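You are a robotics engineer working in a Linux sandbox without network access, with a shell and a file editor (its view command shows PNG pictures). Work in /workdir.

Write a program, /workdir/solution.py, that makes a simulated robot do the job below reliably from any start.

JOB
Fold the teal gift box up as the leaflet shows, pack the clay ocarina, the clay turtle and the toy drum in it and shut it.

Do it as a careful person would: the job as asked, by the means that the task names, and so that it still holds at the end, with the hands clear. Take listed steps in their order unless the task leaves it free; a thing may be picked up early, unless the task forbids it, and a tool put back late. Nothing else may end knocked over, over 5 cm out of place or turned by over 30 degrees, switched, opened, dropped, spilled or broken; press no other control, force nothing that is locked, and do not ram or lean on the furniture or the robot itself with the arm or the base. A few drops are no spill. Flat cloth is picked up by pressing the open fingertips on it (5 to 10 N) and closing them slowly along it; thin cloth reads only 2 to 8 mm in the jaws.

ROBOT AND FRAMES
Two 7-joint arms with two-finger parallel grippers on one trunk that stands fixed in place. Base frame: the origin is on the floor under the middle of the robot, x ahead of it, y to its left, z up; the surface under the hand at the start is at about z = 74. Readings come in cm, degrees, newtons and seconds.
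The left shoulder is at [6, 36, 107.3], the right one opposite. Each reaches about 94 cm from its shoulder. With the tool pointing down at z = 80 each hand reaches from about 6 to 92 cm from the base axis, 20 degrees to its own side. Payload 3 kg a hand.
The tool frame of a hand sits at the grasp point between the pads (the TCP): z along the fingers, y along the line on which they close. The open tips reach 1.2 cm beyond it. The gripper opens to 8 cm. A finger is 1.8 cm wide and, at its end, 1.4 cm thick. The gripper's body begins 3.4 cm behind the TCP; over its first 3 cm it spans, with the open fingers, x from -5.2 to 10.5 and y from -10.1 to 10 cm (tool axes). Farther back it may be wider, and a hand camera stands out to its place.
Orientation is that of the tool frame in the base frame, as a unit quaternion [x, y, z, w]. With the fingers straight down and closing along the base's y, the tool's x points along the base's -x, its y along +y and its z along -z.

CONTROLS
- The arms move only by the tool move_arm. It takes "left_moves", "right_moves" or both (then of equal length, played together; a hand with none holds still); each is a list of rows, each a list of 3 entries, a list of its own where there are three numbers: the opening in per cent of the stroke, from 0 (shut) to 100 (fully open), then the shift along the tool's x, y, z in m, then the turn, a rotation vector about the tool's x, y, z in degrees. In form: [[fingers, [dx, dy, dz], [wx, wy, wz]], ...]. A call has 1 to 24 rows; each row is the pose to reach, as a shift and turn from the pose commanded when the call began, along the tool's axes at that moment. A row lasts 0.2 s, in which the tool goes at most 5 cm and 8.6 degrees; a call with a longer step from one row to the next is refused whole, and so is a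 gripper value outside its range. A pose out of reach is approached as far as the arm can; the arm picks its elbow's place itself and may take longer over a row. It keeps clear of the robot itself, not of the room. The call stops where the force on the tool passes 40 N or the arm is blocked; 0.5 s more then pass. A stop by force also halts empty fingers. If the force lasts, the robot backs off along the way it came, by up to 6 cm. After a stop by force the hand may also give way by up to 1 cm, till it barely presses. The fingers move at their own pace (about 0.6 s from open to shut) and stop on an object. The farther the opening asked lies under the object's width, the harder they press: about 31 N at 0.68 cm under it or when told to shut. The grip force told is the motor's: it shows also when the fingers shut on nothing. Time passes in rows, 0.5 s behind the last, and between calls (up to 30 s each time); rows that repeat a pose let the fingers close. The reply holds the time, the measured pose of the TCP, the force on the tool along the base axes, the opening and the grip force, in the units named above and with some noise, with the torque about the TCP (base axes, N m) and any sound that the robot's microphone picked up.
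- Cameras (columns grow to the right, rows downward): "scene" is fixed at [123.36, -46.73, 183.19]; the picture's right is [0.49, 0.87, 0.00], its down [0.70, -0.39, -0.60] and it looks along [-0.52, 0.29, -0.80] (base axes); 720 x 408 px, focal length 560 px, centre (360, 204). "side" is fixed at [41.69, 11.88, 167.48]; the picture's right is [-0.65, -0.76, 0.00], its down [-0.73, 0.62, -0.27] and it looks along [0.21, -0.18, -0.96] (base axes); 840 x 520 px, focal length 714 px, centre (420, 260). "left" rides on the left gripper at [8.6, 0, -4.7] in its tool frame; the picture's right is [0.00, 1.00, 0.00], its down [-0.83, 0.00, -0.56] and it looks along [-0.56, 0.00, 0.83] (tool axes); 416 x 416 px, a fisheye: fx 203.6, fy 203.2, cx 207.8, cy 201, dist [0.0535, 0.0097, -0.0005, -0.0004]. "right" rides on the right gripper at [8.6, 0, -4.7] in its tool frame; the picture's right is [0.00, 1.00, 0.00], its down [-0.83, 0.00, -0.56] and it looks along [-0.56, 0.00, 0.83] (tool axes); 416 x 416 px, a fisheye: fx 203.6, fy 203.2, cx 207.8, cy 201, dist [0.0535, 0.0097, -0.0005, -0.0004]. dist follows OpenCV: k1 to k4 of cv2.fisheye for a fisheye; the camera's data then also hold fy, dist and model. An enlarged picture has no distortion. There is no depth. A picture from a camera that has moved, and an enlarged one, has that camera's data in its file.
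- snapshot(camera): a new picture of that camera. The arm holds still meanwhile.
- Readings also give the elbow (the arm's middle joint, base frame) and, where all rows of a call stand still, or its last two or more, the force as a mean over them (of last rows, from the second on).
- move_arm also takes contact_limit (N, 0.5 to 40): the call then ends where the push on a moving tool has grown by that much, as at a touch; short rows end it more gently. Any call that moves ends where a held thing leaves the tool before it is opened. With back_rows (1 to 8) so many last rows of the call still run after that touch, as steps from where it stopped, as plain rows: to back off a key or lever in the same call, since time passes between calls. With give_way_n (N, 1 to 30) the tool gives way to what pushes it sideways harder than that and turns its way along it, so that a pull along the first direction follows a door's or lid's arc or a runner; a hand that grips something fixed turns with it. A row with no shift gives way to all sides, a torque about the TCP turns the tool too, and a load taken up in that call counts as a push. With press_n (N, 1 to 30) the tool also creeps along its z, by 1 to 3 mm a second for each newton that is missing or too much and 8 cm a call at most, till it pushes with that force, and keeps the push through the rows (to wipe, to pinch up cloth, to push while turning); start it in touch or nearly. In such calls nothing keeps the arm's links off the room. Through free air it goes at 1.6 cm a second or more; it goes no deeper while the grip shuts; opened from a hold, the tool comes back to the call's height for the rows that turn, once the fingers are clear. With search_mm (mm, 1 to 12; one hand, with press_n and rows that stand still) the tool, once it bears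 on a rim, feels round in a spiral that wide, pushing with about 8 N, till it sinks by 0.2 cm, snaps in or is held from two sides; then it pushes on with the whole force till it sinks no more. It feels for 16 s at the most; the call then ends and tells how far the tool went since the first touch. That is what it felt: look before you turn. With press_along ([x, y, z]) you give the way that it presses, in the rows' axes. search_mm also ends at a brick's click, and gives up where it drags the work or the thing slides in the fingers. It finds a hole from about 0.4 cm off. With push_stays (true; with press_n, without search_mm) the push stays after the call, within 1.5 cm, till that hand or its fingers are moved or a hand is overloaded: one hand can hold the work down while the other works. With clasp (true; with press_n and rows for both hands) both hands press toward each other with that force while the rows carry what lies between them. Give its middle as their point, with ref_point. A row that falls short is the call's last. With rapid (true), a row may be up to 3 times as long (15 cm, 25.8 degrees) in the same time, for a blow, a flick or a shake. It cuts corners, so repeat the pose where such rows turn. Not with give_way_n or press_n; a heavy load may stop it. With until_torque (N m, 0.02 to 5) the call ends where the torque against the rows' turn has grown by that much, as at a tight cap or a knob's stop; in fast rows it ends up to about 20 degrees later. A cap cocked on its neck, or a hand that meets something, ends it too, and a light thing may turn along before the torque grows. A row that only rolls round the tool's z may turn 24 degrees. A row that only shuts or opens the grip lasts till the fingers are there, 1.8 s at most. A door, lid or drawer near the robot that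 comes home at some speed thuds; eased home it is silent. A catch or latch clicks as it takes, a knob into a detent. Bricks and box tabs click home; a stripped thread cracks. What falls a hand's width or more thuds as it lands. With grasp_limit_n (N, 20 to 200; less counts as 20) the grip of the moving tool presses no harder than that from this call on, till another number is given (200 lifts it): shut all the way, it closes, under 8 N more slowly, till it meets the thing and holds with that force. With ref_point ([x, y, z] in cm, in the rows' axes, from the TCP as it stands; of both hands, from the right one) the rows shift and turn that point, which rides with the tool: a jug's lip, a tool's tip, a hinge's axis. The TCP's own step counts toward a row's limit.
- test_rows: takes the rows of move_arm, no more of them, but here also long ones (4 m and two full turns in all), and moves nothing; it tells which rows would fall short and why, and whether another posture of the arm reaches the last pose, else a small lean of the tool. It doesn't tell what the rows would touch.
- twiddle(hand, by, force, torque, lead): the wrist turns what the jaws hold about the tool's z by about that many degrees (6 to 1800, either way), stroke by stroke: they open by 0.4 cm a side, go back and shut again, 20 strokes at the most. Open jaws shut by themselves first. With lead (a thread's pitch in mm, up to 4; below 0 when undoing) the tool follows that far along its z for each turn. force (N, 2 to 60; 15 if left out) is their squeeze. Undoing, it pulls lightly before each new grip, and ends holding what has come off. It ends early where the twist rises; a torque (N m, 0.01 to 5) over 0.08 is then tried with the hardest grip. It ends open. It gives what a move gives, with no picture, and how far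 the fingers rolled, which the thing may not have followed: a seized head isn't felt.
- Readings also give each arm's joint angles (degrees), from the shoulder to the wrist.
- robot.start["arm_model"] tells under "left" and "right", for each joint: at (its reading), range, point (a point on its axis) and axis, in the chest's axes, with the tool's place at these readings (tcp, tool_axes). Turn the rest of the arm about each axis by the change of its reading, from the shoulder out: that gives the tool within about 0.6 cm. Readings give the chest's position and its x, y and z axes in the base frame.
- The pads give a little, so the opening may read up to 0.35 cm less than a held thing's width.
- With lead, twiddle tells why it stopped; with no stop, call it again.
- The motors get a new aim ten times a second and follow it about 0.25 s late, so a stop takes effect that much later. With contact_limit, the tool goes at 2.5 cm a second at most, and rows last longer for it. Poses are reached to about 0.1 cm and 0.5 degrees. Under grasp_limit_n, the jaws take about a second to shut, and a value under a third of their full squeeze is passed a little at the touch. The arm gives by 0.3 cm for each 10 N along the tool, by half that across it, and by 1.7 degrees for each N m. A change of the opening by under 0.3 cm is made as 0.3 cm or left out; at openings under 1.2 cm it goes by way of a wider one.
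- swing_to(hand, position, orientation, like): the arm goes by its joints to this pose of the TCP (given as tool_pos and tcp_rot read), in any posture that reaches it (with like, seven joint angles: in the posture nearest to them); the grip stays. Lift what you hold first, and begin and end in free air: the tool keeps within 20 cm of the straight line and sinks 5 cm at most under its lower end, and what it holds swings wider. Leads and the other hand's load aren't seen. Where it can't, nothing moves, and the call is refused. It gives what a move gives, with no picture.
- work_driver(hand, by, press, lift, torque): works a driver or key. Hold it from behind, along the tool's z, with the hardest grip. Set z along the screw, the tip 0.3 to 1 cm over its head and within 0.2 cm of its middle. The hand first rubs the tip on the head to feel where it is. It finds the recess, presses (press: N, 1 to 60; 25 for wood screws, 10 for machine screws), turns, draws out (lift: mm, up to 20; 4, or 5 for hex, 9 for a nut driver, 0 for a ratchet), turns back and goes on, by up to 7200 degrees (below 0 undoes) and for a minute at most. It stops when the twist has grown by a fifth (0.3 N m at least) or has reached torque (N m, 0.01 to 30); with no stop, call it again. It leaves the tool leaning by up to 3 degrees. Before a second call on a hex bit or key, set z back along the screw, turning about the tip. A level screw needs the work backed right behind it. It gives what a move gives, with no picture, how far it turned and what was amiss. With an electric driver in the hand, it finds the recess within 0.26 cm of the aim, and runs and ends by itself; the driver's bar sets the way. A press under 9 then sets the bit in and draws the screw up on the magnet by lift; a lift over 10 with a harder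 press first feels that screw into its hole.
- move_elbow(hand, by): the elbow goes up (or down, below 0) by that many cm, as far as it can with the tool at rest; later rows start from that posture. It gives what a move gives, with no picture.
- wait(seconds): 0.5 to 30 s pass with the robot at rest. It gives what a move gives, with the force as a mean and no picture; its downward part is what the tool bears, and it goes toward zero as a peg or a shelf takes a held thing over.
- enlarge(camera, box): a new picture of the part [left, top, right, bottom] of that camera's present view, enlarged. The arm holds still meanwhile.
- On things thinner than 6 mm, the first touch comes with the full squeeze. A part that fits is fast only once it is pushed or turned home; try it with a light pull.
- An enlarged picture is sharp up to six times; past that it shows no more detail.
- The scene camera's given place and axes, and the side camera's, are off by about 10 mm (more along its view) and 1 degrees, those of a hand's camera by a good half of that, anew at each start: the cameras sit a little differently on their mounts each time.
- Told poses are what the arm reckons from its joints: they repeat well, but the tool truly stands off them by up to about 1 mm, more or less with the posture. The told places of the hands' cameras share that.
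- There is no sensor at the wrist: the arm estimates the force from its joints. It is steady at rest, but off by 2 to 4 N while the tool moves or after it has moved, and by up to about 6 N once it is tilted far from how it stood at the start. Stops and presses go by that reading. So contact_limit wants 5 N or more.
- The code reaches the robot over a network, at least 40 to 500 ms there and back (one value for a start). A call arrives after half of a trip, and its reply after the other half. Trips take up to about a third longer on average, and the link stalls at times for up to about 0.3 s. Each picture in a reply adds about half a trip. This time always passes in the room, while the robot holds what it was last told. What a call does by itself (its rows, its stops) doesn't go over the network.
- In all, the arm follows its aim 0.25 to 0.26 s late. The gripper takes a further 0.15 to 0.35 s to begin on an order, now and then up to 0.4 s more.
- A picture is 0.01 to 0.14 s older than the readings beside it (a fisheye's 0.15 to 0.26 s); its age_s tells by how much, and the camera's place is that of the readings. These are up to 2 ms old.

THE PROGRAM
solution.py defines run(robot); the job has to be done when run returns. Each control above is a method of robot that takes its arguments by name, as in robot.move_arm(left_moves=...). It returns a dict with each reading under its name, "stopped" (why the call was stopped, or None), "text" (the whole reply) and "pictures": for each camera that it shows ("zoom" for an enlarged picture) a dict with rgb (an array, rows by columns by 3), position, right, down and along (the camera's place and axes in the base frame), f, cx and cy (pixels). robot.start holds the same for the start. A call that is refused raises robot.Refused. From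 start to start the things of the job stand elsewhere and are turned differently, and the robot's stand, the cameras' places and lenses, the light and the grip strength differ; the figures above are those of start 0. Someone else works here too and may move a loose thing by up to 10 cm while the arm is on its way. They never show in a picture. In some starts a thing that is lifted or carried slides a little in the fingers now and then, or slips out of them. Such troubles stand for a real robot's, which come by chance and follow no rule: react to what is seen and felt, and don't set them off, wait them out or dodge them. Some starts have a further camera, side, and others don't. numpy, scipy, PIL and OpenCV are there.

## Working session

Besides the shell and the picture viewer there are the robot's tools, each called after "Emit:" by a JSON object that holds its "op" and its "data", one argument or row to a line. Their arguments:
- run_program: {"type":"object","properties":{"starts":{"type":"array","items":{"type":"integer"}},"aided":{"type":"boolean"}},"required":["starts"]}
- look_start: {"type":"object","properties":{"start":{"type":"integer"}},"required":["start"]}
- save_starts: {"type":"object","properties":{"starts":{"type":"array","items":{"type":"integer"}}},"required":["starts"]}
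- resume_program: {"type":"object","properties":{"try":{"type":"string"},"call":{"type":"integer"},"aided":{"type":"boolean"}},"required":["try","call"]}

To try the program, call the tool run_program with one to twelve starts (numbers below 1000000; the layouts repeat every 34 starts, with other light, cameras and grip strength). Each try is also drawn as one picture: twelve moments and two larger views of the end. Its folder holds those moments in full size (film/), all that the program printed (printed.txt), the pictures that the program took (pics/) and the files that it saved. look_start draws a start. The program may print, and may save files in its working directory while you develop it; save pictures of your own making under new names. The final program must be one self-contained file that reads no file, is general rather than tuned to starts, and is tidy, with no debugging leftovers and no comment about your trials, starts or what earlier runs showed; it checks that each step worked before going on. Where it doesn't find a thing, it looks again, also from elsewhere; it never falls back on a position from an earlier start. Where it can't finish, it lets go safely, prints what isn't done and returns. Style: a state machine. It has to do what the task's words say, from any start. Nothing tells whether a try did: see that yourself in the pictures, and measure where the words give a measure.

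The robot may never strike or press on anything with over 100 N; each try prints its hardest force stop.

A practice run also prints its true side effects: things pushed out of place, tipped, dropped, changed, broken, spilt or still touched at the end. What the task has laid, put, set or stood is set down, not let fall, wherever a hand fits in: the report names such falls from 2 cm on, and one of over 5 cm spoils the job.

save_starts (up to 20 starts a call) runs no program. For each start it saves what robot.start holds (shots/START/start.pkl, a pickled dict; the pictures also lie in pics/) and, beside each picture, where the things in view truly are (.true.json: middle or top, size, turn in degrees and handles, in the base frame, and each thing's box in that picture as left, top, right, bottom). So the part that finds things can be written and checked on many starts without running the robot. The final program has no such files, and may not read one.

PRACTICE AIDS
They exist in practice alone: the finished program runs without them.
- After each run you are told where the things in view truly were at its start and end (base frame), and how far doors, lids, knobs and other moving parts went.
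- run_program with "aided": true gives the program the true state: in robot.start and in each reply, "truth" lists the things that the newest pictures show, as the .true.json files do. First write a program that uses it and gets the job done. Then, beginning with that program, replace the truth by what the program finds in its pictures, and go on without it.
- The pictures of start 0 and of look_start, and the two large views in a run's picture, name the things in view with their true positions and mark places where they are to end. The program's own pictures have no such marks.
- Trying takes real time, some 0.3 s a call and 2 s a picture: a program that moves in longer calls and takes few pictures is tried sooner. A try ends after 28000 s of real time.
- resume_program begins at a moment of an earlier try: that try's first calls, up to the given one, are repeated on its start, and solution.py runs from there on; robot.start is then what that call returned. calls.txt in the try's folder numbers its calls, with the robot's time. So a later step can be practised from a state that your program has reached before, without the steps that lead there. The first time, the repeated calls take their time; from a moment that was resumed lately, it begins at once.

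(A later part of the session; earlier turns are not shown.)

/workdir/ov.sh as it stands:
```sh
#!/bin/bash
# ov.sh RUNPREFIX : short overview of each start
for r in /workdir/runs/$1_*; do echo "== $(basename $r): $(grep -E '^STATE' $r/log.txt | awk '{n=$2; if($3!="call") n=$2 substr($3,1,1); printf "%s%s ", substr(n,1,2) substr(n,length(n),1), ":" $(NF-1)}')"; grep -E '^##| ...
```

Emit:
{"op": "run_program", "data": {
  "starts": [68,61,40,50,57,38,63,67],
  "aided": true
}}

```text
start 68: the program ran to its end; ended at 1056 s after 483 calls; force stops 0; side effects: none; picture: runs/065_start68/film.png
truly, at the start (base frame, cm): teal gift box middle [58.2, -15.0, 74.1], turned -91.0 degrees; clay ocarina middle [72.7, 8.8, 75.1], turned -10.0 degrees; teal gift box inside top [58.4, -15.0, 74.3], turned -91.0 degrees; clay turtle middle [60.0, 6.8, 75.1], turned 84.0 degrees; toy drum middle [53.0, 8.3, 75.1], turned 108.0 degrees; leaflet middle [56.7, 23.9, 87.3], turned 1.0 degrees; teal gift box right back ear middle [67.7, -25.4, 74.1], turned to 0.0 degrees (shut 90.0, open 0.0); teal gift box right side middle [58.0, -25.2, 74.1], turned to -0.0 degrees (shut 90.0, open 0.0); teal gift box back wall middle [68.0, -15.3, 74.1], turned to -0.0 degrees (shut 90.0, open 0.0); teal gift box right lid wing middle [77.3, -24.6, 74.1], turned to 0.0 degrees (shut 90.0, open 0.0); teal gift box right front ear middle [48.3, -25.0, 74.1], turned to -0.0 degrees (shut 90.0, open 0.0); teal gift box lid middle [77.2, -15.5, 74.1], turned to 0.0 degrees (shut 90.0, open 0.0); teal gift box front wall middle [48.5, -14.8, 74.1], turned to -0.0 degrees (shut 90.0, open 0.0); teal gift box wall top middle [45.6, -14.7, 74.1], turned to -0.0 degrees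 (shut 90.0, open 0.0); teal gift box left back ear middle [68.2, -5.1, 74.1], turned to 0.0 degrees (shut 90.0, open 0.0); teal gift box left side middle [58.5, -4.8, 74.1], turned to -0.0 degrees (shut 90.0, open 0.0)
truly, at the end (base frame, cm): teal gift box middle [40.1, -9.6, 74.1], turned -102.0 degrees; clay ocarina middle [41.6, -12.9, 75.4], turned 123.0 degrees; teal gift box inside top [40.3, -9.6, 74.3], turned -102.0 degrees; clay turtle middle [42.3, -6.7, 75.4], turned 79.0 degrees; toy drum middle [37.3, -9.1, 75.4], turned -145.0 degrees; teal gift box right lid wing middle [56.4, -20.4, 78.4], turned to 88.5 degrees (shut 90.0, open 0.0); teal gift box left lid wing middle [59.4, -6.0, 78.4], turned to 83.8 degrees (shut 90.0, open 0.0); teal gift box right back ear middle [46.0, -15.7, 76.7], turned to 86.1 degrees (shut 90.0, open 0.0); teal gift box left back ear middle [48.3, -6.4, 76.6], turned to 79.9 degrees (shut 90.0, open 0.0); teal gift box right side middle [38.6, -17.1, 76.7], turned to 90.2 degrees (shut 90.0, open 0.0); teal gift box left side middle [41.7, -2.2, 76.7], turned to 91.4 degrees (shut 90.0, open 0.0); leaflet middle [57.4, 26.2, 87.3], turned -4.0 degrees; teal gift box lid flap middle [65.4, -14.8, 80.6], turned to 38.7 degrees (shut 90.0, open 0.0); teal gift box lid middle [58.2, -13.4, 76.5], turned to 20.6 degrees (shut 90.0, open 0.0); teal gift box wall top middle [33.4, -8.2, 79.3], turned to 83.8 degrees (shut 90.0, open 0.0); teal gift box back wall middle [49.7, -11.6, 74.1], turned to -0.0 degrees (shut 90.0, open 0.0)
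truly, parts that move: teal gift box right back ear turns from 90 (shut) to 0 (open) degrees: 0 at the start, -42.5 to 165.1 on the way, 86.1 at the end; teal gift box right side turns from 90 (shut) to 0 (open) degrees: -0 at the start, -0 to 151.2 on the way, 90.2 at the end; teal gift box back wall turns from 90 (shut) to 0 (open) degrees: -0 at the start, -1.6 to 2 on the way, -0 at the end; teal gift box right lid wing turns from 90 (shut) to 0 (open) degrees: 0 at the start, 0 to 171.1 on the way, 88.5 at the end; teal gift box right front ear turns from 90 (shut) to 0 (open) degrees: -0 at the start, -42.6 to 160.8 on the way, 89.6 at the end; teal gift box lid turns from 90 (shut) to 0 (open) degrees: 0 at the start, -0.1 to 93.3 on the way, 20.6 at the end; teal gift box front wall turns from 90 (shut) to 0 (open) degrees: -0 at the start, -0 to 90.5 on the way, 89.5 at the end; teal gift box wall top turns from 90 (shut) to 0 (open) degrees: -0 at the start, -0 to 97.8 on the way, 83.8 at the end
Trouble with sides: something lies in the way of the left hand
Trouble with shut: the right hand fell short of its pose
Not done: shut

start 61: the program ran to its end; ended at 1057 s after 432 calls; force stops 0; side effects: none; picture: runs/065_start61/film.png
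truly, at the start (base frame, cm): teal gift box middle [56.4, -21.0, 74.1], turned -93.0 degrees; clay ocarina middle [74.5, -1.1, 75.1], turned -73.0 degrees; teal gift box inside top [56.5, -21.1, 74.3], turned -93.0 degrees; clay turtle middle [60.9, 2.7, 75.1], turned 28.0 degrees; toy drum middle [50.7, 5.1, 75.1], turned 118.0 degrees; leaflet middle [56.3, 19.8, 87.3], turned 0.0 degrees; teal gift box right side middle [55.9, -31.3, 74.1], turned to -0.0 degrees (shut 90.0, open 0.0); teal gift box right back ear middle [65.6, -31.7, 74.1], turned to 0.0 degrees (shut 90.0, open 0.0); teal gift box right front ear middle [46.2, -30.8, 74.1], turned to -0.0 degrees (shut 90.0, open 0.0); teal gift box back wall middle [66.1, -21.5, 74.1], turned to -0.0 degrees (shut 90.0, open 0.0); teal gift box right lid wing middle [75.2, -31.0, 74.1], turned to 0.0 degrees (shut 90.0, open 0.0); teal gift box front wall middle [46.6, -20.6, 74.1], turned to -0.0 degrees (shut 90.0, open 0.0); teal gift box wall top middle [43.8, -20.5, 74.1], turned to -0.0 degrees (shut 90.0, open 0.0); teal gift box lid middle [75.3, -21.9, 74.1], turned to 0.0 degrees (shut 90.0, open 0.0); teal gift box inner wall middle [40.9, -20.3, 74.1], turned to 0.0 degrees (shut 90.0, open 0.0); teal gift box left side middle [56.8, -10.8, 74.1], turned to -0.0 degrees (shut 90.0, open 0.0)
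truly, at the end (base frame, cm): teal gift box middle [42.1, -11.3, 74.1], turned -90.0 degrees; clay ocarina middle [43.4, -14.8, 75.4], turned -89.0 degrees; teal gift box inside top [42.3, -11.3, 74.3], turned -90.0 degrees; clay turtle middle [43.2, -7.6, 75.4], turned -1.0 degrees; toy drum middle [38.7, -11.4, 75.4], turned -129.0 degrees; teal gift box right lid wing middle [42.4, -18.6, 78.0], turned to 88.0 degrees (shut 90.0, open 0.0); teal gift box left lid wing middle [42.4, -4.1, 78.0], turned to 88.8 degrees (shut 90.0, open 0.0); teal gift box right side middle [42.1, -19.0, 76.7], turned to 90.0 degrees (shut 90.0, open 0.0); teal gift box left side middle [42.1, -3.7, 76.7], turned to 91.3 degrees (shut 90.0, open 0.0); teal gift box lid middle [42.9, -11.3, 79.8], turned to 87.7 degrees (shut 90.0, open 0.0); teal gift box right back ear middle [48.9, -16.1, 76.7], turned to 89.4 degrees (shut 90.0, open 0.0); teal gift box wall top middle [35.2, -11.3, 79.3], turned to 84.8 degrees (shut 90.0, open 0.0); teal gift box left back ear middle [48.9, -6.6, 76.6], turned to 89.5 degrees (shut 90.0, open 0.0); teal gift box left front ear middle [35.3, -6.6, 76.6], turned to 89.6 degrees (shut 90.0, open 0.0); teal gift box lid flap middle [36.1, -11.3, 78.3], turned to 90.7 degrees (shut 90.0, open 0.0); teal gift box inner wall middle [35.6, -11.3, 76.8], turned to 94.3 degrees (shut 90.0, open 0.0)
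truly, parts that move: teal gift box right side turns from 90 (shut) to 0 (open) degrees: -0 at the start, -0 to 152.4 on the way, 90 at the end; teal gift box right back ear turns from 90 (shut) to 0 (open) degrees: 0 at the start, -47.4 to 162.9 on the way, 89.4 at the end; teal gift box right front ear turns from 90 (shut) to 0 (open) degrees: -0 at the start, -47.5 to 162.3 on the way, 89.6 at the end; teal gift box back wall turns from 90 (shut) to 0 (open) degrees: -0 at the start, -0.2 to 90.5 on the way, 87.1 at the end; teal gift box right lid wing turns from 90 (shut) to 0 (open) degrees: 0 at the start, 0 to 169.9 on the way, 88 at the end; teal gift box front wall turns from 90 (shut) to 0 (open) degrees: -0 at the start, -0 to 90.5 on the way, 89.5 at the end; teal gift box wall top turns from 90 (shut) to 0 (open) degrees: -0 at the start, -0 to 97.8 on the way, 84.8 at the end; teal gift box lid turns from 90 (shut) to 0 (open) degrees: 0 at the start, -0.3 to 87.8 on the way, 87.7 at the end
Trouble with pack: the clay turtle has slipped out
Trouble with shut: the right hand fell short of its pose
While letting go: the right hand fell short of its pose
Trouble with shut: the right hand fell short of its pose
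Trouble with shut: the right hand fell short of its pose
Trouble with shut: the right hand fell short of its pose

start 40: the program ran to its end; ended at 845 s after 363 calls; force stops 0; side effects: none; picture: runs/065_start40/film.png
truly, at the start (base frame, cm): teal gift box middle [51.8, -1.6, 74.1], turned -114.0 degrees; clay ocarina middle [69.7, 21.8, 75.1], turned -45.0 degrees; teal gift box inside top [52.0, -1.7, 74.3], turned -114.0 degrees; clay turtle middle [70.3, 11.7, 75.1], turned -14.0 degrees; toy drum middle [61.8, 17.7, 75.1], turned 70.0 degrees; leaflet middle [58.5, 37.2, 87.3], turned 2.0 degrees; teal gift box right back ear middle [56.4, -14.9, 74.1], turned to 0.0 degrees (shut 90.0, open 0.0); teal gift box right lid wing middle [65.6, -17.8, 74.1], turned to 0.0 degrees (shut 90.0, open 0.0); teal gift box left front ear middle [47.1, 11.7, 74.1], turned to -0.0 degrees (shut 90.0, open 0.0); teal gift box lid middle [69.1, -9.4, 74.1], turned to 0.0 degrees (shut 90.0, open 0.0); teal gift box back wall middle [60.7, -5.6, 74.1], turned to -0.0 degrees (shut 90.0, open 0.0); teal gift box right side middle [47.6, -10.9, 74.1], turned to -0.0 degrees (shut 90.0, open 0.0); teal gift box lid flap middle [77.0, -13.0, 74.1], turned to 0.0 degrees (shut 90.0, open 0.0); teal gift box left side middle [56.0, 7.7, 74.1], turned to -0.0 degrees (shut 90.0, open 0.0); teal gift box inner wall middle [37.7, 4.7, 74.1], turned to 0.0 degrees (shut 90.0, open 0.0); teal gift box wall top middle [40.3, 3.6, 74.1], turned to -0.0 degrees (shut 90.0, open 0.0)
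truly, at the end (base frame, cm): teal gift box middle [42.1, -4.5, 74.1], turned -91.0 degrees; clay ocarina middle [43.3, -8.0, 75.4], turned 98.0 degrees; teal gift box inside top [42.2, -4.5, 74.3], turned -91.0 degrees; clay turtle middle [43.4, -2.1, 75.4], turned -114.0 degrees; toy drum middle [39.1, -4.4, 75.4], turned -83.0 degrees; teal gift box right lid wing middle [42.5, -11.8, 77.0], turned to 88.0 degrees (shut 90.0, open 0.0); teal gift box right side middle [42.0, -12.1, 76.7], turned to 90.3 degrees (shut 90.0, open 0.0); teal gift box left lid wing middle [42.7, 2.8, 77.0], turned to 88.4 degrees (shut 90.0, open 0.0); teal gift box left side middle [42.2, 3.1, 76.7], turned to 91.0 degrees (shut 90.0, open 0.0); teal gift box lid middle [42.8, -4.5, 78.9], turned to 95.0 degrees (shut 90.0, open 0.0); teal gift box right back ear middle [48.9, -9.4, 76.7], turned to 89.5 degrees (shut 90.0, open 0.0); teal gift box wall top middle [35.2, -4.4, 79.3], turned to 82.5 degrees (shut 90.0, open 0.0); teal gift box left back ear middle [49.0, 0.2, 76.6], turned to 89.5 degrees (shut 90.0, open 0.0); teal gift box right front ear middle [35.2, -9.1, 76.7], turned to 89.6 degrees (shut 90.0, open 0.0); teal gift box left front ear middle [35.3, 0.3, 76.6], turned to 89.6 degrees (shut 90.0, open 0.0); teal gift box back wall middle [49.3, -4.6, 76.7], turned to 87.7 degrees (shut 90.0, open 0.0)
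truly, parts that move: teal gift box right back ear turns from 90 (shut) to 0 (open) degrees: 0 at the start, -47.9 to 166 on the way, 89.5 at the end; teal gift box right lid wing turns from 90 (shut) to 0 (open) degrees: 0 at the start, 0 to 170.7 on the way, 88 at the end; teal gift box left front ear turns from 90 (shut) to 0 (open) degrees: -0 at the start, -54.3 to 163.3 on the way, 89.6 at the end; teal gift box lid turns from 90 (shut) to 0 (open) degrees: 0 at the start, -0.8 to 95 on the way, 95 at the end; teal gift box back wall turns from 90 (shut) to 0 (open) degrees: -0 at the start, -0.1 to 90.5 on the way, 87.7 at the end; teal gift box right side turns from 90 (shut) to 0 (open) degrees: -0 at the start, -0 to 152.6 on the way, 90.3 at the end; teal gift box lid flap turns from 90 (shut) to 0 (open) degrees: 0 at the start, 0 to 107.9 on the way, 84.7 at the end; teal gift box left side turns from 90 (shut) to 0 (open) degrees: -0 at the start, -0 to 154.4 on the way, 91 at the end
Trouble with inner wall: the right hand slipped off the ears
The box is folded, packed and shut.

start 50: the program ran to its end; ended at 792 s after 373 calls; force stops 0; side effects: none; picture: runs/065_start50/film.png
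truly, at the start (base frame, cm): teal gift box middle [50.6, -23.1, 74.1], turned 113.0 degrees; clay ocarina middle [37.1, -7.8, 75.1], turned -92.0 degrees; teal gift box inside top [50.4, -23.1, 74.3], turned 113.0 degrees; clay turtle middle [64.5, 0.2, 75.1], turned -125.0 degrees; toy drum middle [72.4, -2.3, 75.1], turned -1.0 degrees; leaflet middle [50.8, 18.4, 87.3], turned -6.0 degrees; teal gift box left back ear middle [45.6, -36.2, 74.1], turned to 0.0 degrees (shut 90.0, open 0.0); teal gift box back wall middle [41.6, -26.9, 74.1], turned to -0.0 degrees (shut 90.0, open 0.0); teal gift box left lid wing middle [36.4, -39.0, 74.1], turned to 0.0 degrees (shut 90.0, open 0.0); teal gift box left side middle [54.6, -32.5, 74.1], turned to -0.0 degrees (shut 90.0, open 0.0); teal gift box right front ear middle [55.6, -9.9, 74.1], turned to -0.0 degrees (shut 90.0, open 0.0); teal gift box lid middle [33.1, -30.4, 74.1], turned to -0.0 degrees (shut 90.0, open 0.0); teal gift box right side middle [46.6, -13.6, 74.1], turned to -0.0 degrees (shut 90.0, open 0.0); teal gift box right back ear middle [37.7, -17.4, 74.1], turned to 0.0 degrees (shut 90.0, open 0.0); teal gift box lid flap middle [25.1, -33.8, 74.1], turned to 0.0 degrees (shut 90.0, open 0.0); teal gift box left front ear middle [63.5, -28.6, 74.1], turned to -0.0 degrees (shut 90.0, open 0.0)
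truly, at the end (base frame, cm): teal gift box middle [56.9, -7.3, 74.1], turned 90.0 degrees; clay ocarina middle [55.4, -10.5, 75.4], turned -109.0 degrees; teal gift box inside top [56.7, -7.3, 74.3], turned 90.0 degrees; clay turtle middle [55.1, -5.0, 75.4], turned -108.0 degrees; toy drum middle [60.1, -6.5, 75.4], turned 37.0 degrees; leaflet middle [50.8, 18.4, 87.3], turned -6.0 degrees; teal gift box right lid wing middle [56.5, -0.1, 77.1], turned to 88.0 degrees (shut 90.0, open 0.0); teal gift box left lid wing middle [56.4, -14.6, 77.1], turned to 88.0 degrees (shut 90.0, open 0.0); teal gift box right side middle [56.9, 0.3, 76.7], turned to 89.7 degrees (shut 90.0, open 0.0); teal gift box left side middle [56.9, -15.0, 76.7], turned to 90.0 degrees (shut 90.0, open 0.0); teal gift box lid middle [56.2, -7.3, 79.0], turned to 94.5 degrees (shut 90.0, open 0.0); teal gift box right back ear middle [50.1, -2.5, 76.7], turned to 89.5 degrees (shut 90.0, open 0.0); teal gift box wall top middle [63.8, -7.4, 79.3], turned to 81.9 degrees (shut 90.0, open 0.0); teal gift box left back ear middle [50.0, -12.1, 76.7], turned to 89.5 degrees (shut 90.0, open 0.0); teal gift box right front ear middle [63.8, -2.7, 76.7], turned to 89.6 degrees (shut 90.0, open 0.0); teal gift box left front ear middle [63.7, -12.1, 76.7], turned to 89.6 degrees (shut 90.0, open 0.0)
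truly, parts that move: teal gift box left back ear turns from 90 (shut) to 0 (open) degrees: 0 at the start, -45 to 164.1 on the way, 89.5 at the end; teal gift box back wall turns from 90 (shut) to 0 (open) degrees: -0 at the start, -0.2 to 90.5 on the way, 86.6 at the end; teal gift box left lid wing turns from 90 (shut) to 0 (open) degrees: 0 at the start, 0 to 171.7 on the way, 88 at the end; teal gift box left side turns from 90 (shut) to 0 (open) degrees: -0 at the start, -0 to 151.9 on the way, 90 at the end; teal gift box right front ear turns from 90 (shut) to 0 (open) degrees: -0 at the start, -44.5 to 162.5 on the way, 89.6 at the end; teal gift box lid turns from 90 (shut) to 0 (open) degrees: -0 at the start, -0.9 to 94.5 on the way, 94.5 at the end; teal gift box right side turns from 90 (shut) to 0 (open) degrees: -0 at the start, -0 to 151.6 on the way, 89.7 at the end; teal gift box right back ear turns from 90 (shut) to 0 (open) degrees: 0 at the start, -44.4 to 163.4 on the way, 89.5 at the end
Trouble with pack: the clay turtle was missed
The box is folded, packed and shut.

start 57: the program ran to its end; ended at 830 s after 370 calls; force stops 0; side effects: none; picture: runs/065_start57/film.png
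truly, at the start (base frame, cm): teal gift box middle [60.0, -13.6, 74.1], turned 121.0 degrees; clay ocarina middle [81.3, 0.6, 75.1], turned -41.0 degrees; teal gift box inside top [59.8, -13.7, 74.3], turned 121.0 degrees; clay turtle middle [63.1, 11.8, 75.1], turned -59.0 degrees; toy drum middle [40.8, 0.9, 75.1], turned -107.0 degrees; teal gift box left back ear middle [57.0, -27.3, 74.1], turned to 0.0 degrees (shut 90.0, open 0.0); teal gift box left lid wing middle [48.3, -31.4, 74.1], turned to 0.0 degrees (shut 90.0, open 0.0); teal gift box back wall middle [51.7, -18.6, 74.1], turned to -0.0 degrees (shut 90.0, open 0.0); teal gift box left side middle [65.3, -22.3, 74.1], turned to 0.0 degrees (shut 90.0, open 0.0); leaflet middle [55.4, 28.1, 87.3], turned -4.0 degrees; teal gift box lid middle [43.8, -23.4, 74.1], turned to -0.0 degrees (shut 90.0, open 0.0); teal gift box lid flap middle [36.3, -27.9, 74.1], turned to 0.0 degrees (shut 90.0, open 0.0); teal gift box right back ear middle [46.4, -9.9, 74.1], turned to 0.0 degrees (shut 90.0, open 0.0); teal gift box left front ear middle [73.6, -17.3, 74.1], turned to -0.0 degrees (shut 90.0, open 0.0); teal gift box right lid wing middle [38.8, -15.8, 74.1], turned to 0.0 degrees (shut 90.0, open 0.0); teal gift box front wall middle [68.3, -8.5, 74.1], turned to -0.0 degrees (shut 90.0, open 0.0)
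truly, at the end (base frame, cm): teal gift box middle [58.6, -4.8, 74.1], turned 89.0 degrees; clay ocarina middle [57.0, -6.8, 75.4], turned 142.0 degrees; teal gift box inside top [58.4, -4.8, 74.3], turned 89.0 degrees; clay turtle middle [58.7, -1.4, 75.4], turned 97.0 degrees; toy drum middle [62.0, -5.8, 75.4], turned -35.0 degrees; leaflet middle [55.4, 28.1, 87.3], turned -4.0 degrees; teal gift box right lid wing middle [58.3, 2.5, 77.0], turned to 88.5 degrees (shut 90.0, open 0.0); teal gift box right side middle [58.8, 2.9, 76.7], turned to 89.7 degrees (shut 90.0, open 0.0); teal gift box left lid wing middle [57.9, -12.0, 77.0], turned to 88.5 degrees (shut 90.0, open 0.0); teal gift box left side middle [58.4, -12.4, 76.7], turned to 89.9 degrees (shut 90.0, open 0.0); teal gift box lid middle [57.9, -4.8, 78.9], turned to 95.1 degrees (shut 90.0, open 0.0); teal gift box right back ear middle [51.9, 0.2, 76.7], turned to 89.7 degrees (shut 90.0, open 0.0); teal gift box wall top middle [65.4, -4.9, 79.3], turned to 84.4 degrees (shut 90.0, open 0.0); teal gift box left back ear middle [51.6, -9.4, 76.7], turned to 89.5 degrees (shut 90.0, open 0.0); teal gift box right front ear middle [65.5, -0.2, 76.7], turned to 89.6 degrees (shut 90.0, open 0.0); teal gift box left front ear middle [65.3, -9.6, 76.7], turned to 89.6 degrees (shut 90.0, open 0.0)
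truly, parts that move: teal gift box left back ear turns from 90 (shut) to 0 (open) degrees: 0 at the start, -48.4 to 163.8 on the way, 89.5 at the end; teal gift box left lid wing turns from 90 (shut) to 0 (open) degrees: 0 at the start, 0 to 172 on the way, 88.5 at the end; teal gift box back wall turns from 90 (shut) to 0 (open) degrees: -0 at the start, -0.2 to 90.5 on the way, 87.7 at the end; teal gift box left side turns from 90 (shut) to 0 (open) degrees: 0 at the start, 0 to 152.8 on the way, 89.9 at the end; teal gift box lid turns from 90 (shut) to 0 (open) degrees: -0 at the start, -0.6 to 95.1 on the way, 95.1 at the end; teal gift box lid flap turns from 90 (shut) to 0 (open) degrees: 0 at the start, 0 to 112.9 on the way, 84.6 at the end; teal gift box right back ear turns from 90 (shut) to 0 (open) degrees: 0 at the start, -39.9 to 161.8 on the way, 89.7 at the end; teal gift box left front ear turns from 90 (shut) to 0 (open) degrees: -0 at the start, -48.4 to 161 on the way, 89.6 at the end
The box is folded, packed and shut.

start 38: the program ran to its end; ended at 955 s after 414 calls; force stops 0; side effects: none; picture: runs/065_start38/film.png
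truly, at the start (base frame, cm): teal gift box middle [68.2, -17.6, 74.1], turned 110.0 degrees; clay ocarina middle [81.9, 5.6, 75.1], turned 27.0 degrees; teal gift box inside top [68.0, -17.7, 74.3], turned 110.0 degrees; clay turtle middle [66.3, 3.2, 75.1], turned 109.0 degrees; toy drum middle [51.9, 2.4, 75.1], turned 13.0 degrees; leaflet middle [63.7, 20.2, 87.3], turned -1.0 degrees; teal gift box left lid wing middle [53.1, -32.7, 74.1], turned to 0.0 degrees (shut 90.0, open 0.0); teal gift box lid middle [50.3, -24.0, 74.1], turned to 0.0 degrees (shut 90.0, open 0.0); teal gift box left back ear middle [62.5, -30.5, 74.1], turned to 0.0 degrees (shut 90.0, open 0.0); teal gift box lid flap middle [42.1, -26.9, 74.1], turned to 0.0 degrees (shut 90.0, open 0.0); teal gift box back wall middle [59.0, -20.9, 74.1], turned to -0.0 degrees (shut 90.0, open 0.0); teal gift box right lid wing middle [47.0, -15.5, 74.1], turned to 0.0 degrees (shut 90.0, open 0.0); teal gift box left side middle [71.6, -27.3, 74.1], turned to -0.0 degrees (shut 90.0, open 0.0); teal gift box right back ear middle [55.6, -11.3, 74.1], turned to 0.0 degrees (shut 90.0, open 0.0); teal gift box right front ear middle [74.0, -4.8, 74.1], turned to -0.0 degrees (shut 90.0, open 0.0); teal gift box right side middle [64.8, -8.0, 74.1], turned to -0.0 degrees (shut 90.0, open 0.0)
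truly, at the end (base frame, cm): teal gift box middle [56.9, -7.5, 74.1], turned 89.0 degrees; clay ocarina middle [56.4, -10.9, 75.4], turned 84.0 degrees; teal gift box inside top [56.8, -7.5, 74.3], turned 89.0 degrees; clay turtle middle [55.1, -4.1, 75.4], turned 121.0 degrees; toy drum middle [60.1, -6.4, 75.4], turned -93.0 degrees; leaflet middle [63.7, 20.2, 87.3], turned -1.0 degrees; teal gift box right lid wing middle [56.6, -0.2, 77.1], turned to 88.5 degrees (shut 90.0, open 0.0); teal gift box left lid wing middle [56.3, -14.7, 77.1], turned to 88.9 degrees (shut 90.0, open 0.0); teal gift box right side middle [57.1, 0.1, 76.7], turned to 91.2 degrees (shut 90.0, open 0.0); teal gift box left side middle [56.8, -15.1, 76.7], turned to 90.5 degrees (shut 90.0, open 0.0); teal gift box lid middle [56.2, -7.5, 79.0], turned to 94.5 degrees (shut 90.0, open 0.0); teal gift box right back ear middle [50.2, -2.6, 76.6], turned to 89.5 degrees (shut 90.0, open 0.0); teal gift box wall top middle [63.8, -7.6, 79.3], turned to 83.2 degrees (shut 90.0, open 0.0); teal gift box left back ear middle [50.0, -12.2, 76.7], turned to 89.5 degrees (shut 90.0, open 0.0); teal gift box left front ear middle [63.7, -12.3, 76.7], turned to 89.6 degrees (shut 90.0, open 0.0); teal gift box right front ear middle [63.9, -3.0, 76.6], turned to 89.6 degrees (shut 90.0, open 0.0)
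truly, parts that move: teal gift box left lid wing turns from 90 (shut) to 0 (open) degrees: 0 at the start, 0 to 171.7 on the way, 88.9 at the end; teal gift box lid turns from 90 (shut) to 0 (open) degrees: 0 at the start, -0.7 to 94.5 on the way, 94.5 at the end; teal gift box left back ear turns from 90 (shut) to 0 (open) degrees: 0 at the start, -48.1 to 166.9 on the way, 89.5 at the end; teal gift box lid flap turns from 90 (shut) to 0 (open) degrees: 0 at the start, -0.1 to 112.1 on the way, 85.2 at the end; teal gift box back wall turns from 90 (shut) to 0 (open) degrees: -0 at the start, -0.6 to 90.5 on the way, 87.6 at the end; teal gift box right lid wing turns from 90 (shut) to 0 (open) degrees: 0 at the start, 0 to 170.9 on the way, 88.5 at the end; teal gift box left side turns from 90 (shut) to 0 (open) degrees: -0 at the start, -0 to 152.7 on the way, 90.5 at the end; teal gift box right back ear turns from 90 (shut) to 0 (open) degrees: 0 at the start, -39.5 to 163.8 on the way, 89.5 at the end
Trouble with inner wall: the left hand slipped off the ears
Trouble with pack: the fingers met something beside the clay ocarina
Trouble with pack: the fingers met something beside the clay ocarina
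The box is folded, packed and shut.

start 63: the program ran to its end; ended at 740 s after 357 calls; force stops 1, the hardest at 40 N; side effects: none; picture: runs/065_start63/film.png
truly, at the start (base frame, cm): teal gift box middle [66.9, -12.9, 74.1], turned 76.0 degrees; clay ocarina middle [82.5, 3.9, 75.1], turned 82.0 degrees; teal gift box inside top [66.8, -12.9, 74.3], turned 76.0 degrees; clay turtle middle [69.6, 12.2, 75.1], turned -90.0 degrees; toy drum middle [57.7, 10.0, 75.1], turned -87.0 degrees; leaflet middle [66.9, 27.7, 87.3], turned 1.0 degrees; teal gift box left back ear middle [55.1, -20.5, 74.1], turned to 0.0 degrees (shut 90.0, open 0.0); teal gift box left lid wing middle [46.1, -17.3, 74.1], turned to 0.0 degrees (shut 90.0, open 0.0); teal gift box back wall middle [57.5, -10.6, 74.1], turned to -0.0 degrees (shut 90.0, open 0.0); teal gift box left side middle [64.6, -22.8, 74.1], turned to -0.0 degrees (shut 90.0, open 0.0); teal gift box lid middle [48.6, -8.5, 74.1], turned to 0.0 degrees (shut 90.0, open 0.0); teal gift box lid flap middle [40.1, -6.4, 74.1], turned to 0.0 degrees (shut 90.0, open 0.0); teal gift box right back ear middle [59.9, -0.7, 74.1], turned to 0.0 degrees (shut 90.0, open 0.0); teal gift box left front ear middle [74.0, -25.1, 74.1], turned to -0.0 degrees (shut 90.0, open 0.0); teal gift box right lid wing middle [50.4, 0.5, 74.1], turned to 0.0 degrees (shut 90.0, open 0.0); teal gift box front wall middle [76.4, -15.2, 74.1], turned to -0.0 degrees (shut 90.0, open 0.0)
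truly, at the end (base frame, cm): teal gift box middle [60.2, -1.8, 74.1], turned 89.0 degrees; clay ocarina middle [58.5, -4.8, 75.4], turned -129.0 degrees; teal gift box inside top [60.0, -1.8, 74.3], turned 89.0 degrees; clay turtle middle [59.0, 0.6, 75.4], turned -80.0 degrees; toy drum middle [63.7, -2.2, 75.4], turned -171.0 degrees; leaflet middle [67.7, 27.7, 87.3], turned 2.0 degrees; teal gift box left lid wing middle [59.5, -9.1, 77.0], turned to 88.0 degrees (shut 90.0, open 0.0); teal gift box right lid wing middle [59.8, 5.5, 77.0], turned to 88.5 degrees (shut 90.0, open 0.0); teal gift box left side middle [60.0, -9.5, 76.7], turned to 89.7 degrees (shut 90.0, open 0.0); teal gift box right side middle [60.3, 5.9, 76.7], turned to 89.7 degrees (shut 90.0, open 0.0); teal gift box lid middle [59.5, -1.8, 78.9], turned to 95.1 degrees (shut 90.0, open 0.0); teal gift box right back ear middle [53.4, 3.1, 76.7], turned to 89.7 degrees (shut 90.0, open 0.0); teal gift box left back ear middle [53.2, -6.5, 76.7], turned to 89.5 degrees (shut 90.0, open 0.0); teal gift box wall top middle [67.0, -1.9, 79.3], turned to 85.8 degrees (shut 90.0, open 0.0); teal gift box left front ear middle [66.9, -6.7, 76.7], turned to 89.6 degrees (shut 90.0, open 0.0); teal gift box right front ear middle [67.1, 2.8, 76.7], turned to 89.6 degrees (shut 90.0, open 0.0)
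truly, parts that move: teal gift box left back ear turns from 90 (shut) to 0 (open) degrees: 0 at the start, -46.3 to 162.8 on the way, 89.5 at the end; teal gift box left lid wing turns from 90 (shut) to 0 (open) degrees: 0 at the start, 0 to 171.5 on the way, 88 at the end; teal gift box back wall turns from 90 (shut) to 0 (open) degrees: -0 at the start, -0.4 to 90.5 on the way, 87.7 at the end; teal gift box left side turns from 90 (shut) to 0 (open) degrees: -0 at the start, -0 to 152.2 on the way, 89.7 at the end; teal gift box lid turns from 90 (shut) to 0 (open) degrees: 0 at the start, -0.7 to 95.1 on the way, 95.1 at the end; teal gift box lid flap turns from 90 (shut) to 0 (open) degrees: 0 at the start, 0 to 107 on the way, 84.6 at the end; teal gift box right back ear turns from 90 (shut) to 0 (open) degrees: 0 at the start, -44.7 to 160.7 on the way, 89.7 at the end; teal gift box left front ear turns from 90 (shut) to 0 (open) degrees: -0 at the start, -46.4 to 161.1 on the way, 89.6 at the end
The box is folded, packed and shut.

start 67: the program ran to its end; ended at 784 s after 375 calls; force stops 0; side effects: none; picture: runs/065_start67/film.png
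truly, at the start (base frame, cm): teal gift box middle [61.6, -11.3, 74.1], turned 101.0 degrees; clay ocarina middle [84.2, 8.9, 75.1], turned -1.0 degrees; teal gift box inside top [61.5, -11.4, 74.3], turned 101.0 degrees; clay turtle middle [69.8, 7.9, 75.1], turned -84.0 degrees; toy drum middle [61.7, 6.6, 75.1], turned -178.0 degrees; leaflet middle [68.6, 23.1, 87.3], turned 2.0 degrees; teal gift box left back ear middle [54.1, -23.2, 74.1], turned to 0.0 degrees (shut 90.0, open 0.0); teal gift box left side middle [63.6, -21.4, 74.1], turned to -0.0 degrees (shut 90.0, open 0.0); teal gift box left lid wing middle [44.5, -24.0, 74.1], turned to 0.0 degrees (shut 90.0, open 0.0); teal gift box back wall middle [52.1, -13.2, 74.1], turned to -0.0 degrees (shut 90.0, open 0.0); teal gift box right side middle [59.7, -1.3, 74.1], turned to -0.0 degrees (shut 90.0, open 0.0); teal gift box right back ear middle [50.2, -3.2, 74.1], turned to 0.0 degrees (shut 90.0, open 0.0); teal gift box lid middle [43.0, -14.9, 74.1], turned to 0.0 degrees (shut 90.0, open 0.0); teal gift box left front ear middle [73.1, -19.5, 74.1], turned to -0.0 degrees (shut 90.0, open 0.0); teal gift box right front ear middle [69.3, 0.5, 74.1], turned to -0.0 degrees (shut 90.0, open 0.0); teal gift box front wall middle [71.2, -9.5, 74.1], turned to -0.0 degrees (shut 90.0, open 0.0)
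truly, at the end (base frame, cm): teal gift box middle [58.4, -4.9, 74.1], turned 90.0 degrees; clay ocarina middle [57.1, -7.6, 75.4], turned 87.0 degrees; teal gift box inside top [58.3, -4.9, 74.3], turned 90.0 degrees; clay turtle middle [56.7, -1.5, 75.4], turned 121.0 degrees; toy drum middle [61.9, -4.3, 75.4], turned 102.0 degrees; leaflet middle [70.0, 23.2, 87.3], turned 3.0 degrees; teal gift box right lid wing middle [57.9, 2.4, 77.0], turned to 88.5 degrees (shut 90.0, open 0.0); teal gift box left lid wing middle [58.0, -12.1, 77.0], turned to 88.1 degrees (shut 90.0, open 0.0); teal gift box right side middle [58.4, 2.8, 76.7], turned to 89.7 degrees (shut 90.0, open 0.0); teal gift box left side middle [58.5, -12.5, 76.7], turned to 90.6 degrees (shut 90.0, open 0.0); teal gift box lid middle [57.7, -4.9, 78.9], turned to 95.1 degrees (shut 90.0, open 0.0); teal gift box right back ear middle [51.6, -0.1, 76.7], turned to 89.7 degrees (shut 90.0, open 0.0); teal gift box left back ear middle [51.6, -9.7, 76.7], turned to 89.5 degrees (shut 90.0, open 0.0); teal gift box wall top middle [65.3, -4.8, 79.3], turned to 84.9 degrees (shut 90.0, open 0.0); teal gift box right front ear middle [65.2, -0.1, 76.7], turned to 89.6 degrees (shut 90.0, open 0.0); teal gift box left front ear middle [65.3, -9.5, 76.7], turned to 89.6 degrees (shut 90.0, open 0.0)
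truly, parts that move: teal gift box left back ear turns from 90 (shut) to 0 (open) degrees: 0 at the start, -49.5 to 164.3 on the way, 89.5 at the end; teal gift box left side turns from 90 (shut) to 0 (open) degrees: -0 at the start, -0 to 153.1 on the way, 90.6 at the end; teal gift box left lid wing turns from 90 (shut) to 0 (open) degrees: 0 at the start, 0 to 171.3 on the way, 88.1 at the end; teal gift box back wall turns from 90 (shut) to 0 (open) degrees: -0 at the start, -0.9 to 90.5 on the way, 87.7 at the end; teal gift box right side turns from 90 (shut) to 0 (open) degrees: -0 at the start, -0 to 151.1 on the way, 89.7 at the end; teal gift box right back ear turns from 90 (shut) to 0 (open) degrees: 0 at the start, -42.2 to 162.2 on the way, 89.7 at the end; teal gift box lid turns from 90 (shut) to 0 (open) degrees: 0 at the start, -0.9 to 95.1 on the way, 95.1 at the end; teal gift box left front ear turns from 90 (shut) to 0 (open) degrees: -0 at the start, -49.6 to 160.6 on the way, 89.6 at the end
The box is folded, packed and shut.
```

```bash
cd /workdir
./ov.sh 065 | grep -E "==|##" | cut -c1-330 | grep -v "shut\.$"; F='views_from|rise/|swing|resync|^FULL|TOYS'; grep -E "raise_back|LOOK" runs/065_start68/log.txt | sed -n '9,22p' | cut -c1-160
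```

```text
== 065_start38: suy:0 ple:10 ple:30 sis:30 sis:53 sis:77 eas:77 eas:95 eas:113 frw:113 frw:133 frw:147 inw:147 inw:158 inw:167 inw:187 tas:187 baw:187 baw:196 baw:223 baw:239 wis:239 wis:268 wis:297 pak:297 pak:312 pak:323 pak:335 pak:350 pak:365 pak:381 sht:381 sht:390 
## Trouble with inner wall: the left hand slipped off the ears
## Trouble with pack: the fingers met something beside the clay ocarina
## Trouble with pack: the fingers met something beside the clay ocarina
== 065_start40: suy:0 ple:11 sis:23 sis:46 sis:68 eas:68 eas:86 eas:105 frw:105 frw:129 frw:143 inw:143 inw:154 inw:174 tas:174 baw:174 baw:184 baw:213 baw:231 wis:231 wis:263 wis:289 pak:289 pak:306 pak:322 pak:339 sht:339 
## Trouble with inner wall: the right hand slipped off the ears
== 065_start50: suy:0 ple:12 sis:23 sis:48 sis:72 eas:72 eas:90 eas:108 frw:108 frw:128 frw:142 inw:142 inw:164 tas:164 baw:164 baw:173 baw:200 baw:216 wis:216 wis:245 wis:276 pak:276 pak:294 pak:307 pak:325 pak:340 sht:340 sht:349 
## Trouble with pack: the clay turtle was missed
== 065_start57: suy:0 ple:10 sis:20 sis:44 sis:69 eas:69 eas:87 eas:105 frw:105 frw:125 frw:139 inw:139 inw:161 tas:161 tas:174 baw:174 baw:184 baw:211 baw:227 wis:227 wis:257 wis:287 pak:287 pak:303 pak:321 pak:338 sht:338 sht:347 
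== 065_start61: suy:0 ple:11 sis:20 sis:44 sis:67 eas:67 eas:85 eas:103 frw:103 frw:125 frw:139 inw:139 inw:148 inw:168 tas:168 baw:168 baw:178 baw:205 baw:221 wis:221 wis:250 wis:279 pak:279 pak:297 pak:312 pak:315 pak:330 pak:333 pak:350 sht:350 sht:359 sht:384 sht:400 sht:415 
## Trouble with pack: the clay turtle has slipped out
## Trouble with shut: the right hand fell short of its pose
## While letting go: the right hand fell short of its pose
## Trouble with shut: the right hand fell short of its pose
## Trouble with shut: the right hand fell short of its pose
## Trouble with shut: the right hand fell short of its pose
== 065_start63: suy:0 ple:11 sis:22 sis:45 sis:70 eas:70 eas:88 eas:106 frw:106 frw:126 frw:140 inw:140 inw:160 tas:160 tas:173 baw:173 baw:182 baw:208 baw:225 wis:225 wis:252 wis:278 pak:278 pak:294 pak:310 pak:325 sht:325 sht:334 
== 065_start67: suy:0 ple:10 sis:19 sis:42 sis:66 eas:66 eas:84 eas:102 frw:102 frw:122 frw:136 inw:136 inw:156 tas:156 tas:169 baw:169 baw:178 baw:206 baw:223 wis:223 wis:250 wis:276 pak:276 pak:292 pak:308 pak:326 pak:341 sht:341 sht:351 
== 065_start68: suy:0 ple:13 sis:22 sis:45 sis:58 sis:67 sis:93 eas:93 eas:112 eas:130 frw:130 frw:152 frw:165 frw:179 inw:179 inw:203 tas:203 tas:216 baw:216 baw:225 baw:251 baw:268 wis:268 wis:297 wis:326 pak:326 pak:343 pak:358 pak:376 sht:376 sht:406 sht:415 sht:444 sht:453 
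## Trouble with sides: something lies in the way of the left hand
## Trouble with shut: the right hand fell short of its pose
## Not done: shut
LOOK 165 (48.3 -12.6 270.3) mis 0.028 cpu 0.3 err -0.14 0.13 0.3 ls=78/73 rs=82/82 fw=3/1 wt=30/38 iw=9/4
LOOK 179 (48.4 -12.6 269.8) mis 0.028 cpu 0.3 err -0.16 0.14 -0.2 ls=78/73 rs=82/81 fw=38/38 wt=35/36 iw=2/3
LOOK 203 (48.2 -11.5 268.9) mis 0.029 cpu 0.3 err -0.22 0.12 -0.1 ls=93/88 rs=92/92 fw=91/90 wt=80/72 iw=90/106
LOOK 216 (48.2 -11.4 269.1) mis 0.030 cpu 0.3 err -0.25 0.10 0.1 ls=94/89 rs=91/91 fw=90/90 wt=83/84 iw=90/95
LOOK 225 (44.4 -8.9 270.4) mis 0.033 cpu 0.1 err -0.19 0.09 0.4 bw=-0/-0 l=1/0 f=-1/0 lw=-0/0 rw=-0/0
LOOK 251 (44.3 -8.7 269.8) mis 0.030 cpu 0.2 err -0.27 0.15 -0.2 bw=-1/-0 l=1/0 f=46/48 lw=1/0 rw=0/0
  256 t553 raise_back/send  R(-2.86 26.17 1.80|-1 0 2|4.5) box -0.3 0.1 t0 f=53
  257 t555 raise_back/send  R(-2.89 25.78 1.72|1 2 -0|1.0) box -0.3 0.1 t0 f=82
  259 t562 raise_back/send  R(-3.00 17.99 16.33|-0 0 -3|0.3) box -0.5 0.3 t5 l=49 ls=89 f=40
  260 t567 raise_back/send  R(-3.04 4.78 20.07|-0 3 -2|0.3) box -0.8 0.8 t18 l=93 f=-17
  261 t573 raise_back/send  R(-2.91 23.37 8.52|-0 -1 1|0.3) box -0.5 0.4 t1 l=31 f=90
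  262 t575 raise_back/send  R(-2.93 23.50 11.00|-1 -1 -0|7.0) box -0.5 0.3 t1 l=37 f=41
  263 t576 raise_back/send  R(-2.95 23.48 17.93|1 1 -0|7.0) box -0.5 0.3 t0 
LOOK 268 (44.2 -8.6 269.4) mis 0.032 cpu 0.2 err -0.18 0.11 0.4 bw=0/-0 l=35/36 f=44/41 lw=1/0 rw=-1/0
```

```bash
cd /workdir && F='views_from|rise/|swing|resync|^FULL|TOYS'; awk '/STATE shut/,0' runs/065_start68/log.txt | grep -v -E "$F" | cut -c1-170 | head -20; echo; awk '/STATE shut/,0' runs/065_start61/log.txt | grep -v -E "views_from|rise/|resync|^FULL|TOYS" | sed -E 's/hand out of reach, approached as far as the arm can//; s/\(1 is at the shoulder\)//' | cut -c1-290 | head -48
```

```text
STATE shut call 376 t805
  377 t809 hold_tray/send  L(12.38 -3.44 16.07|-1 1 1|8.0) 
  378 t811 hold/send  L(12.30 -3.38 6.12|-1 0 2|8.0) 
  379 t813 touch/send*  L(12.27 -3.38 5.47|-0 -1 2|8.0) 
  380 t814 press/send  L(12.17 -3.40 5.28|1 -1 12|8.0) 
  381 t817 shut/send  R(-3.34 28.76 7.57|-0 -0 -1|2.0) f=46
  382 t823 through/send  R(-2.78 12.90 19.11|0 -1 -1|3.3) l=33 f=41
  383 t827 through/send  R(-2.75 0.69 16.85|-1 1 0|3.6) 
  384 t828 shut/send  L(18.77 -6.01 8.45|-2 1 0|8.0) 
  385 t831 through/send  R(-3.07 -3.69 13.12|-0 0 0|3.6) 
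  386 t837 shut/send  L(22.07 13.98 12.02|-1 -0 1|8.0) 
  387 t840 shut/send  L(0.03 10.01 4.16|-0 1 2|8.0) box -1.9 -3.5 t0 l=14 lw=85 q [4.7, 76.2, 57.7, 66.1, -35.4, 87.2, -128.5] [-20.6, -4.6, 56.6, 163.2, -13.3, 2.3, -37.
  388 t841 shut/send  L(0.05 8.07 4.05|-1 2 1|8.0) box -2.1 -5.3 t0  q [2.2, 74.5, 58.3, 72.8, -35.3, 84.1, -126.4] [-20.6, -4.6, 56.5, 163.2, -13.3, 2.3, -37.3] the left
  389 t845 through/send  R(-3.10 -3.89 8.88|-2 0 -0|3.3) box -2.1 -5.4 t0 
  390 t847 through/send  R(-3.03 -4.33 7.12|-1 -1 1|3.3) box -2.1 -5.4 t0 
  391 t849 through/send  R(-3.08 -5.09 7.40|-1 -1 -1|4.2) box -2.2 -5.4 t0  q [2.2, 74.5, 58.3, 72.8, -35.3, 84.2, -126.4] [-130.3, -9.1, 163.8, 161.3, -23.1, -4.1, -29.6
  392 t851 shut/send  L(19.99 13.96 14.04|-2 -0 -0|8.0) box -2.2 -5.4 t0 
  393 t852 through/send  R(-3.08 -5.13 7.38|-2 -0 0|4.6) box -2.2 -5.4 t0  q [-32.9, 49.5, 66.3, 108.2, -44.4, 66.6, -131.1] [-130.1, -9.2, 163.6, 161.3, -23.1, -4.1, -29
## Trouble with shut: the right hand fell short of its pose
  394 t854 free/send  L(20.07 13.95 17.03|-1 -0 -1|8.0) box -2.2 -5.4 t0 

STATE shut call 350 t843
  351 t847 stand_aside/send  L(51.98 4.49 34.83|-1 1 1|7.8) 
  352 t852 slide/send  R(-7.61 0.11 2.98|-1 1 -3|3.5) 
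  353 t855 grip/send  R(-7.62 0.10 2.99|-1 1 -3|0.3) 
  354 t857 slide/send  R(-2.75 1.28 2.99|-0 0 -1|0.3) box 4.9 1.0 t0 
  355 t859 slide/send  R(-2.74 1.28 3.00|0 1 -0|3.0) box 4.9 1.0 t0 
LOOK 359 (43.1 -10.8 -90.1) mis 0.050 cpu 0.1 err -0.09 0.04 -0.1 bw=24/24 l=3/4 f=49/48 lw=89/89 rw=94/88
STATE shut call 359 t864
  360 t869 hold_tray/send  L(12.25 -3.42 16.05|-1 3 1|7.8) 
  361 t871 hold/send  L(12.15 -3.44 6.20|1 1 1|7.8) 
  362 t873 touch/send*  L(12.22 -3.43 5.51|0 2 2|7.8) 
  363 t875 press/send  L(12.11 -3.42 5.27|3 2 12|8.0) box -0.3 0.0 t0 
  364 t878 shut/send  R(-2.84 26.85 10.96|-1 1 -1|2.0) box -0.3 0.0 t0 
  365 t883 through/send  R(-3.00 11.31 19.19|-2 2 0|3.2) box -0.3 0.0 t0 bw=72 l=12 f=60
  366 t887 through/send  R(-3.03 0.64 16.86|-2 1 -2|3.5) box -0.3 0.0 t0 l=29 f=57
  367 t889 shut/send  L(18.70 -6.00 8.31|-1 2 1|8.0) box -0.3 0.0 t0 rbe=90 bw=90 f=61
  368 t892 through/send  R(-3.05 -3.75 13.09|-2 1 -1|3.5) box -0.3 0.2 t0 l=51 f=63
  369 t898 shut/send  L(22.00 13.95 11.99|-1 1 -1|8.0) box -0.3 0.4 t0 f=60
  370 t900 shut/send  L(-0.04 9.93 4.12|1 1 -0|8.0) box -0.4 0.5 t0 
  371 t902 shut/send  L(-0.04 8.02 4.10|0 2 -1|8.0) box -0.4 0.0 t0 l=49 f=73
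  372 t906 through/send  R(-3.02 -4.19 8.84|-2 -2 0|3.1) box -0.4 -0.2 t0 bw=88 l=70 f=103
  373 t908 through/send  R(-2.98 -4.36 7.73|-2 -3 -1|3.1) box -0.4 -0.2 t0 l=76 f=106 q [10.8, 66.4, 43.9, 72.9, -18.4, 77.7, -130.0] [-86.9, -24.7, 129.9, 169.6, -2.1, -32.7, -40.0] right : row 4 (row 4: joint 6 at its end ; short by 0.8 cm and 3.0 degrees)
  374 t910 through/send  R(-2.96 -4.50 7.53|-2 -1 0|3.4) box -0.4 -0.2 t0 f=101 q [10.8, 66.4, 43.9, 72.9, -18.5, 77.7, -130.0] [-89.0, -24.3, 132.6, 169.6, -0.2, -32.9, -41.7] right : row 1 (row 1: joint 6 at its end ; short by 0.4 cm and 0.0 degrees)
  375 t912 shut/send  L(20.02 13.89 14.00|-1 1 0|8.0) box -0.4 0.1 t0 l=79 f=93
  376 t914 through/send  R(-3.04 -4.93 7.41|-1 2 -2|4.6) box -0.4 0.0 t0 l=82 q [-19.4, 33.8, 49.5, 112.6, -24.7, 56.1, -137.4] [-137.7, -8.0, 164.3, 163.7, -34.1, -6.5, -29.2] right : row 4 (row 4: joint 3 at its end ; short by 0.1 cm and 10.0 degrees)
## Trouble with shut: the right hand fell short of its pose
  377 t916 free/send  L(20.04 13.92 16.99|-1 1 -1|8.0) box -0.4 0.0 t0 
  378 t917 free/send  R(-3.12 -4.99 7.78|-1 1 -4|4.6) box -0.4 0.0 t0  q [-21.2, 30.9, 51.8, 112.1, -22.1, 59.0, -138.8] [-138.4, -6.9, 164.8, 164.0, -34.4, -5.9, -29.2] right : row 1 (row 1: joint 3 at its end ; short by 0.6 cm and 0.0 degrees)
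## While letting go: the right hand fell short of its pose
  381 t926 swing left [-27.9, -19.5, 65.6, 132.8, 21.3, 57.0, -65.6] [13.5, -8.3, 26.6, 133.1, 4.4, 54.5, -52.9] 
  382 t931 swing right [-121.2, 35.2, 138.2, 150.3, -26.5, 60.0, -53.8] [16.5, -26.1, -1.0, 151.1, -0.8, 55.1, -74.1] 
LOOK 384 (43.1 -11.0 -89.7) mis 0.059 cpu 0.2 err -0.15 0.01 0.3 bw=87/88 l=82/82 f=91/93 lw=99/89 rw=95/88
STATE shut call 384 t931
  385 t934 shut/send  R(-2.98 -3.66 25.18|-1 1 -2|4.5) 
  386 t939 shut/send  R(-2.88 -3.66 13.19|-2 -1 -1|3.5) 
  387 t945 shut/send  L(-0.03 11.50 5.23|0 -0 -1|8.0) 
  388 t946 shut/send  L(-0.04 10.08 4.10|0 2 0|8.0) 
  389 t948 shut/send  L(-0.08 8.07 4.02|0 -1 -1|8.0) box -0.2 -0.3 t0 
  390 t952 through/send  R(-2.99 -3.90 8.88|-1 1 0|3.2) box -0.2 -0.3 t0 
  391 t954 through/send  R(-2.87 -4.14 7.85|-2 0 -2|3.2) l=88 q [19.6, 61.1, 29.9, 72.3, -4.6, 76.6, -136.3] [-91.4, -22.8, 133.5, 169.5, -0.5, -32.7, -43.1] right : row 4 (row 4: joint 6 at its end ; short by 0.8 cm and 3.0 degrees)
## Trouble with shut: the right hand fell short of its pose
  392 t956 free/send  L(-0.07 8.05 7.04|-0 0 -1|8.0) 
  393 t957 free/send  R(-2.92 -4.15 10.88|-2 1 -2|3.2) 
  395 t965 swing right [-71.6, 17.1, 126.6, 160.5, 93.0, -32.0, -140.7] [55.8, -28.9, -33.3, 141.6, -17.3, 64.0, -56.2] 
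  397 t970 swing left [9.8, -8.5, 30.3, 133.1, 5.6, 54.3, -53.0] [23.6, -7.7, 16.8, 133.1, 3.1, 54.1, -51.1] 
  398 t972 swing right [51.6, -31.7, -35.6, 150.3, -21.0, 58.2, -58.1] [6.4, -26.1, 8.4, 151.0, 4.7, 55.1, -79.3] 
LOOK 400 (42.8 -11.1 -89.6) mis 0.055 cpu 0.2 err -0.07 0.06 -0.6 bw=87/87 l=88/88 f=91/91 lw=107/89 rw=95/88
STATE shut call 400 t972
```

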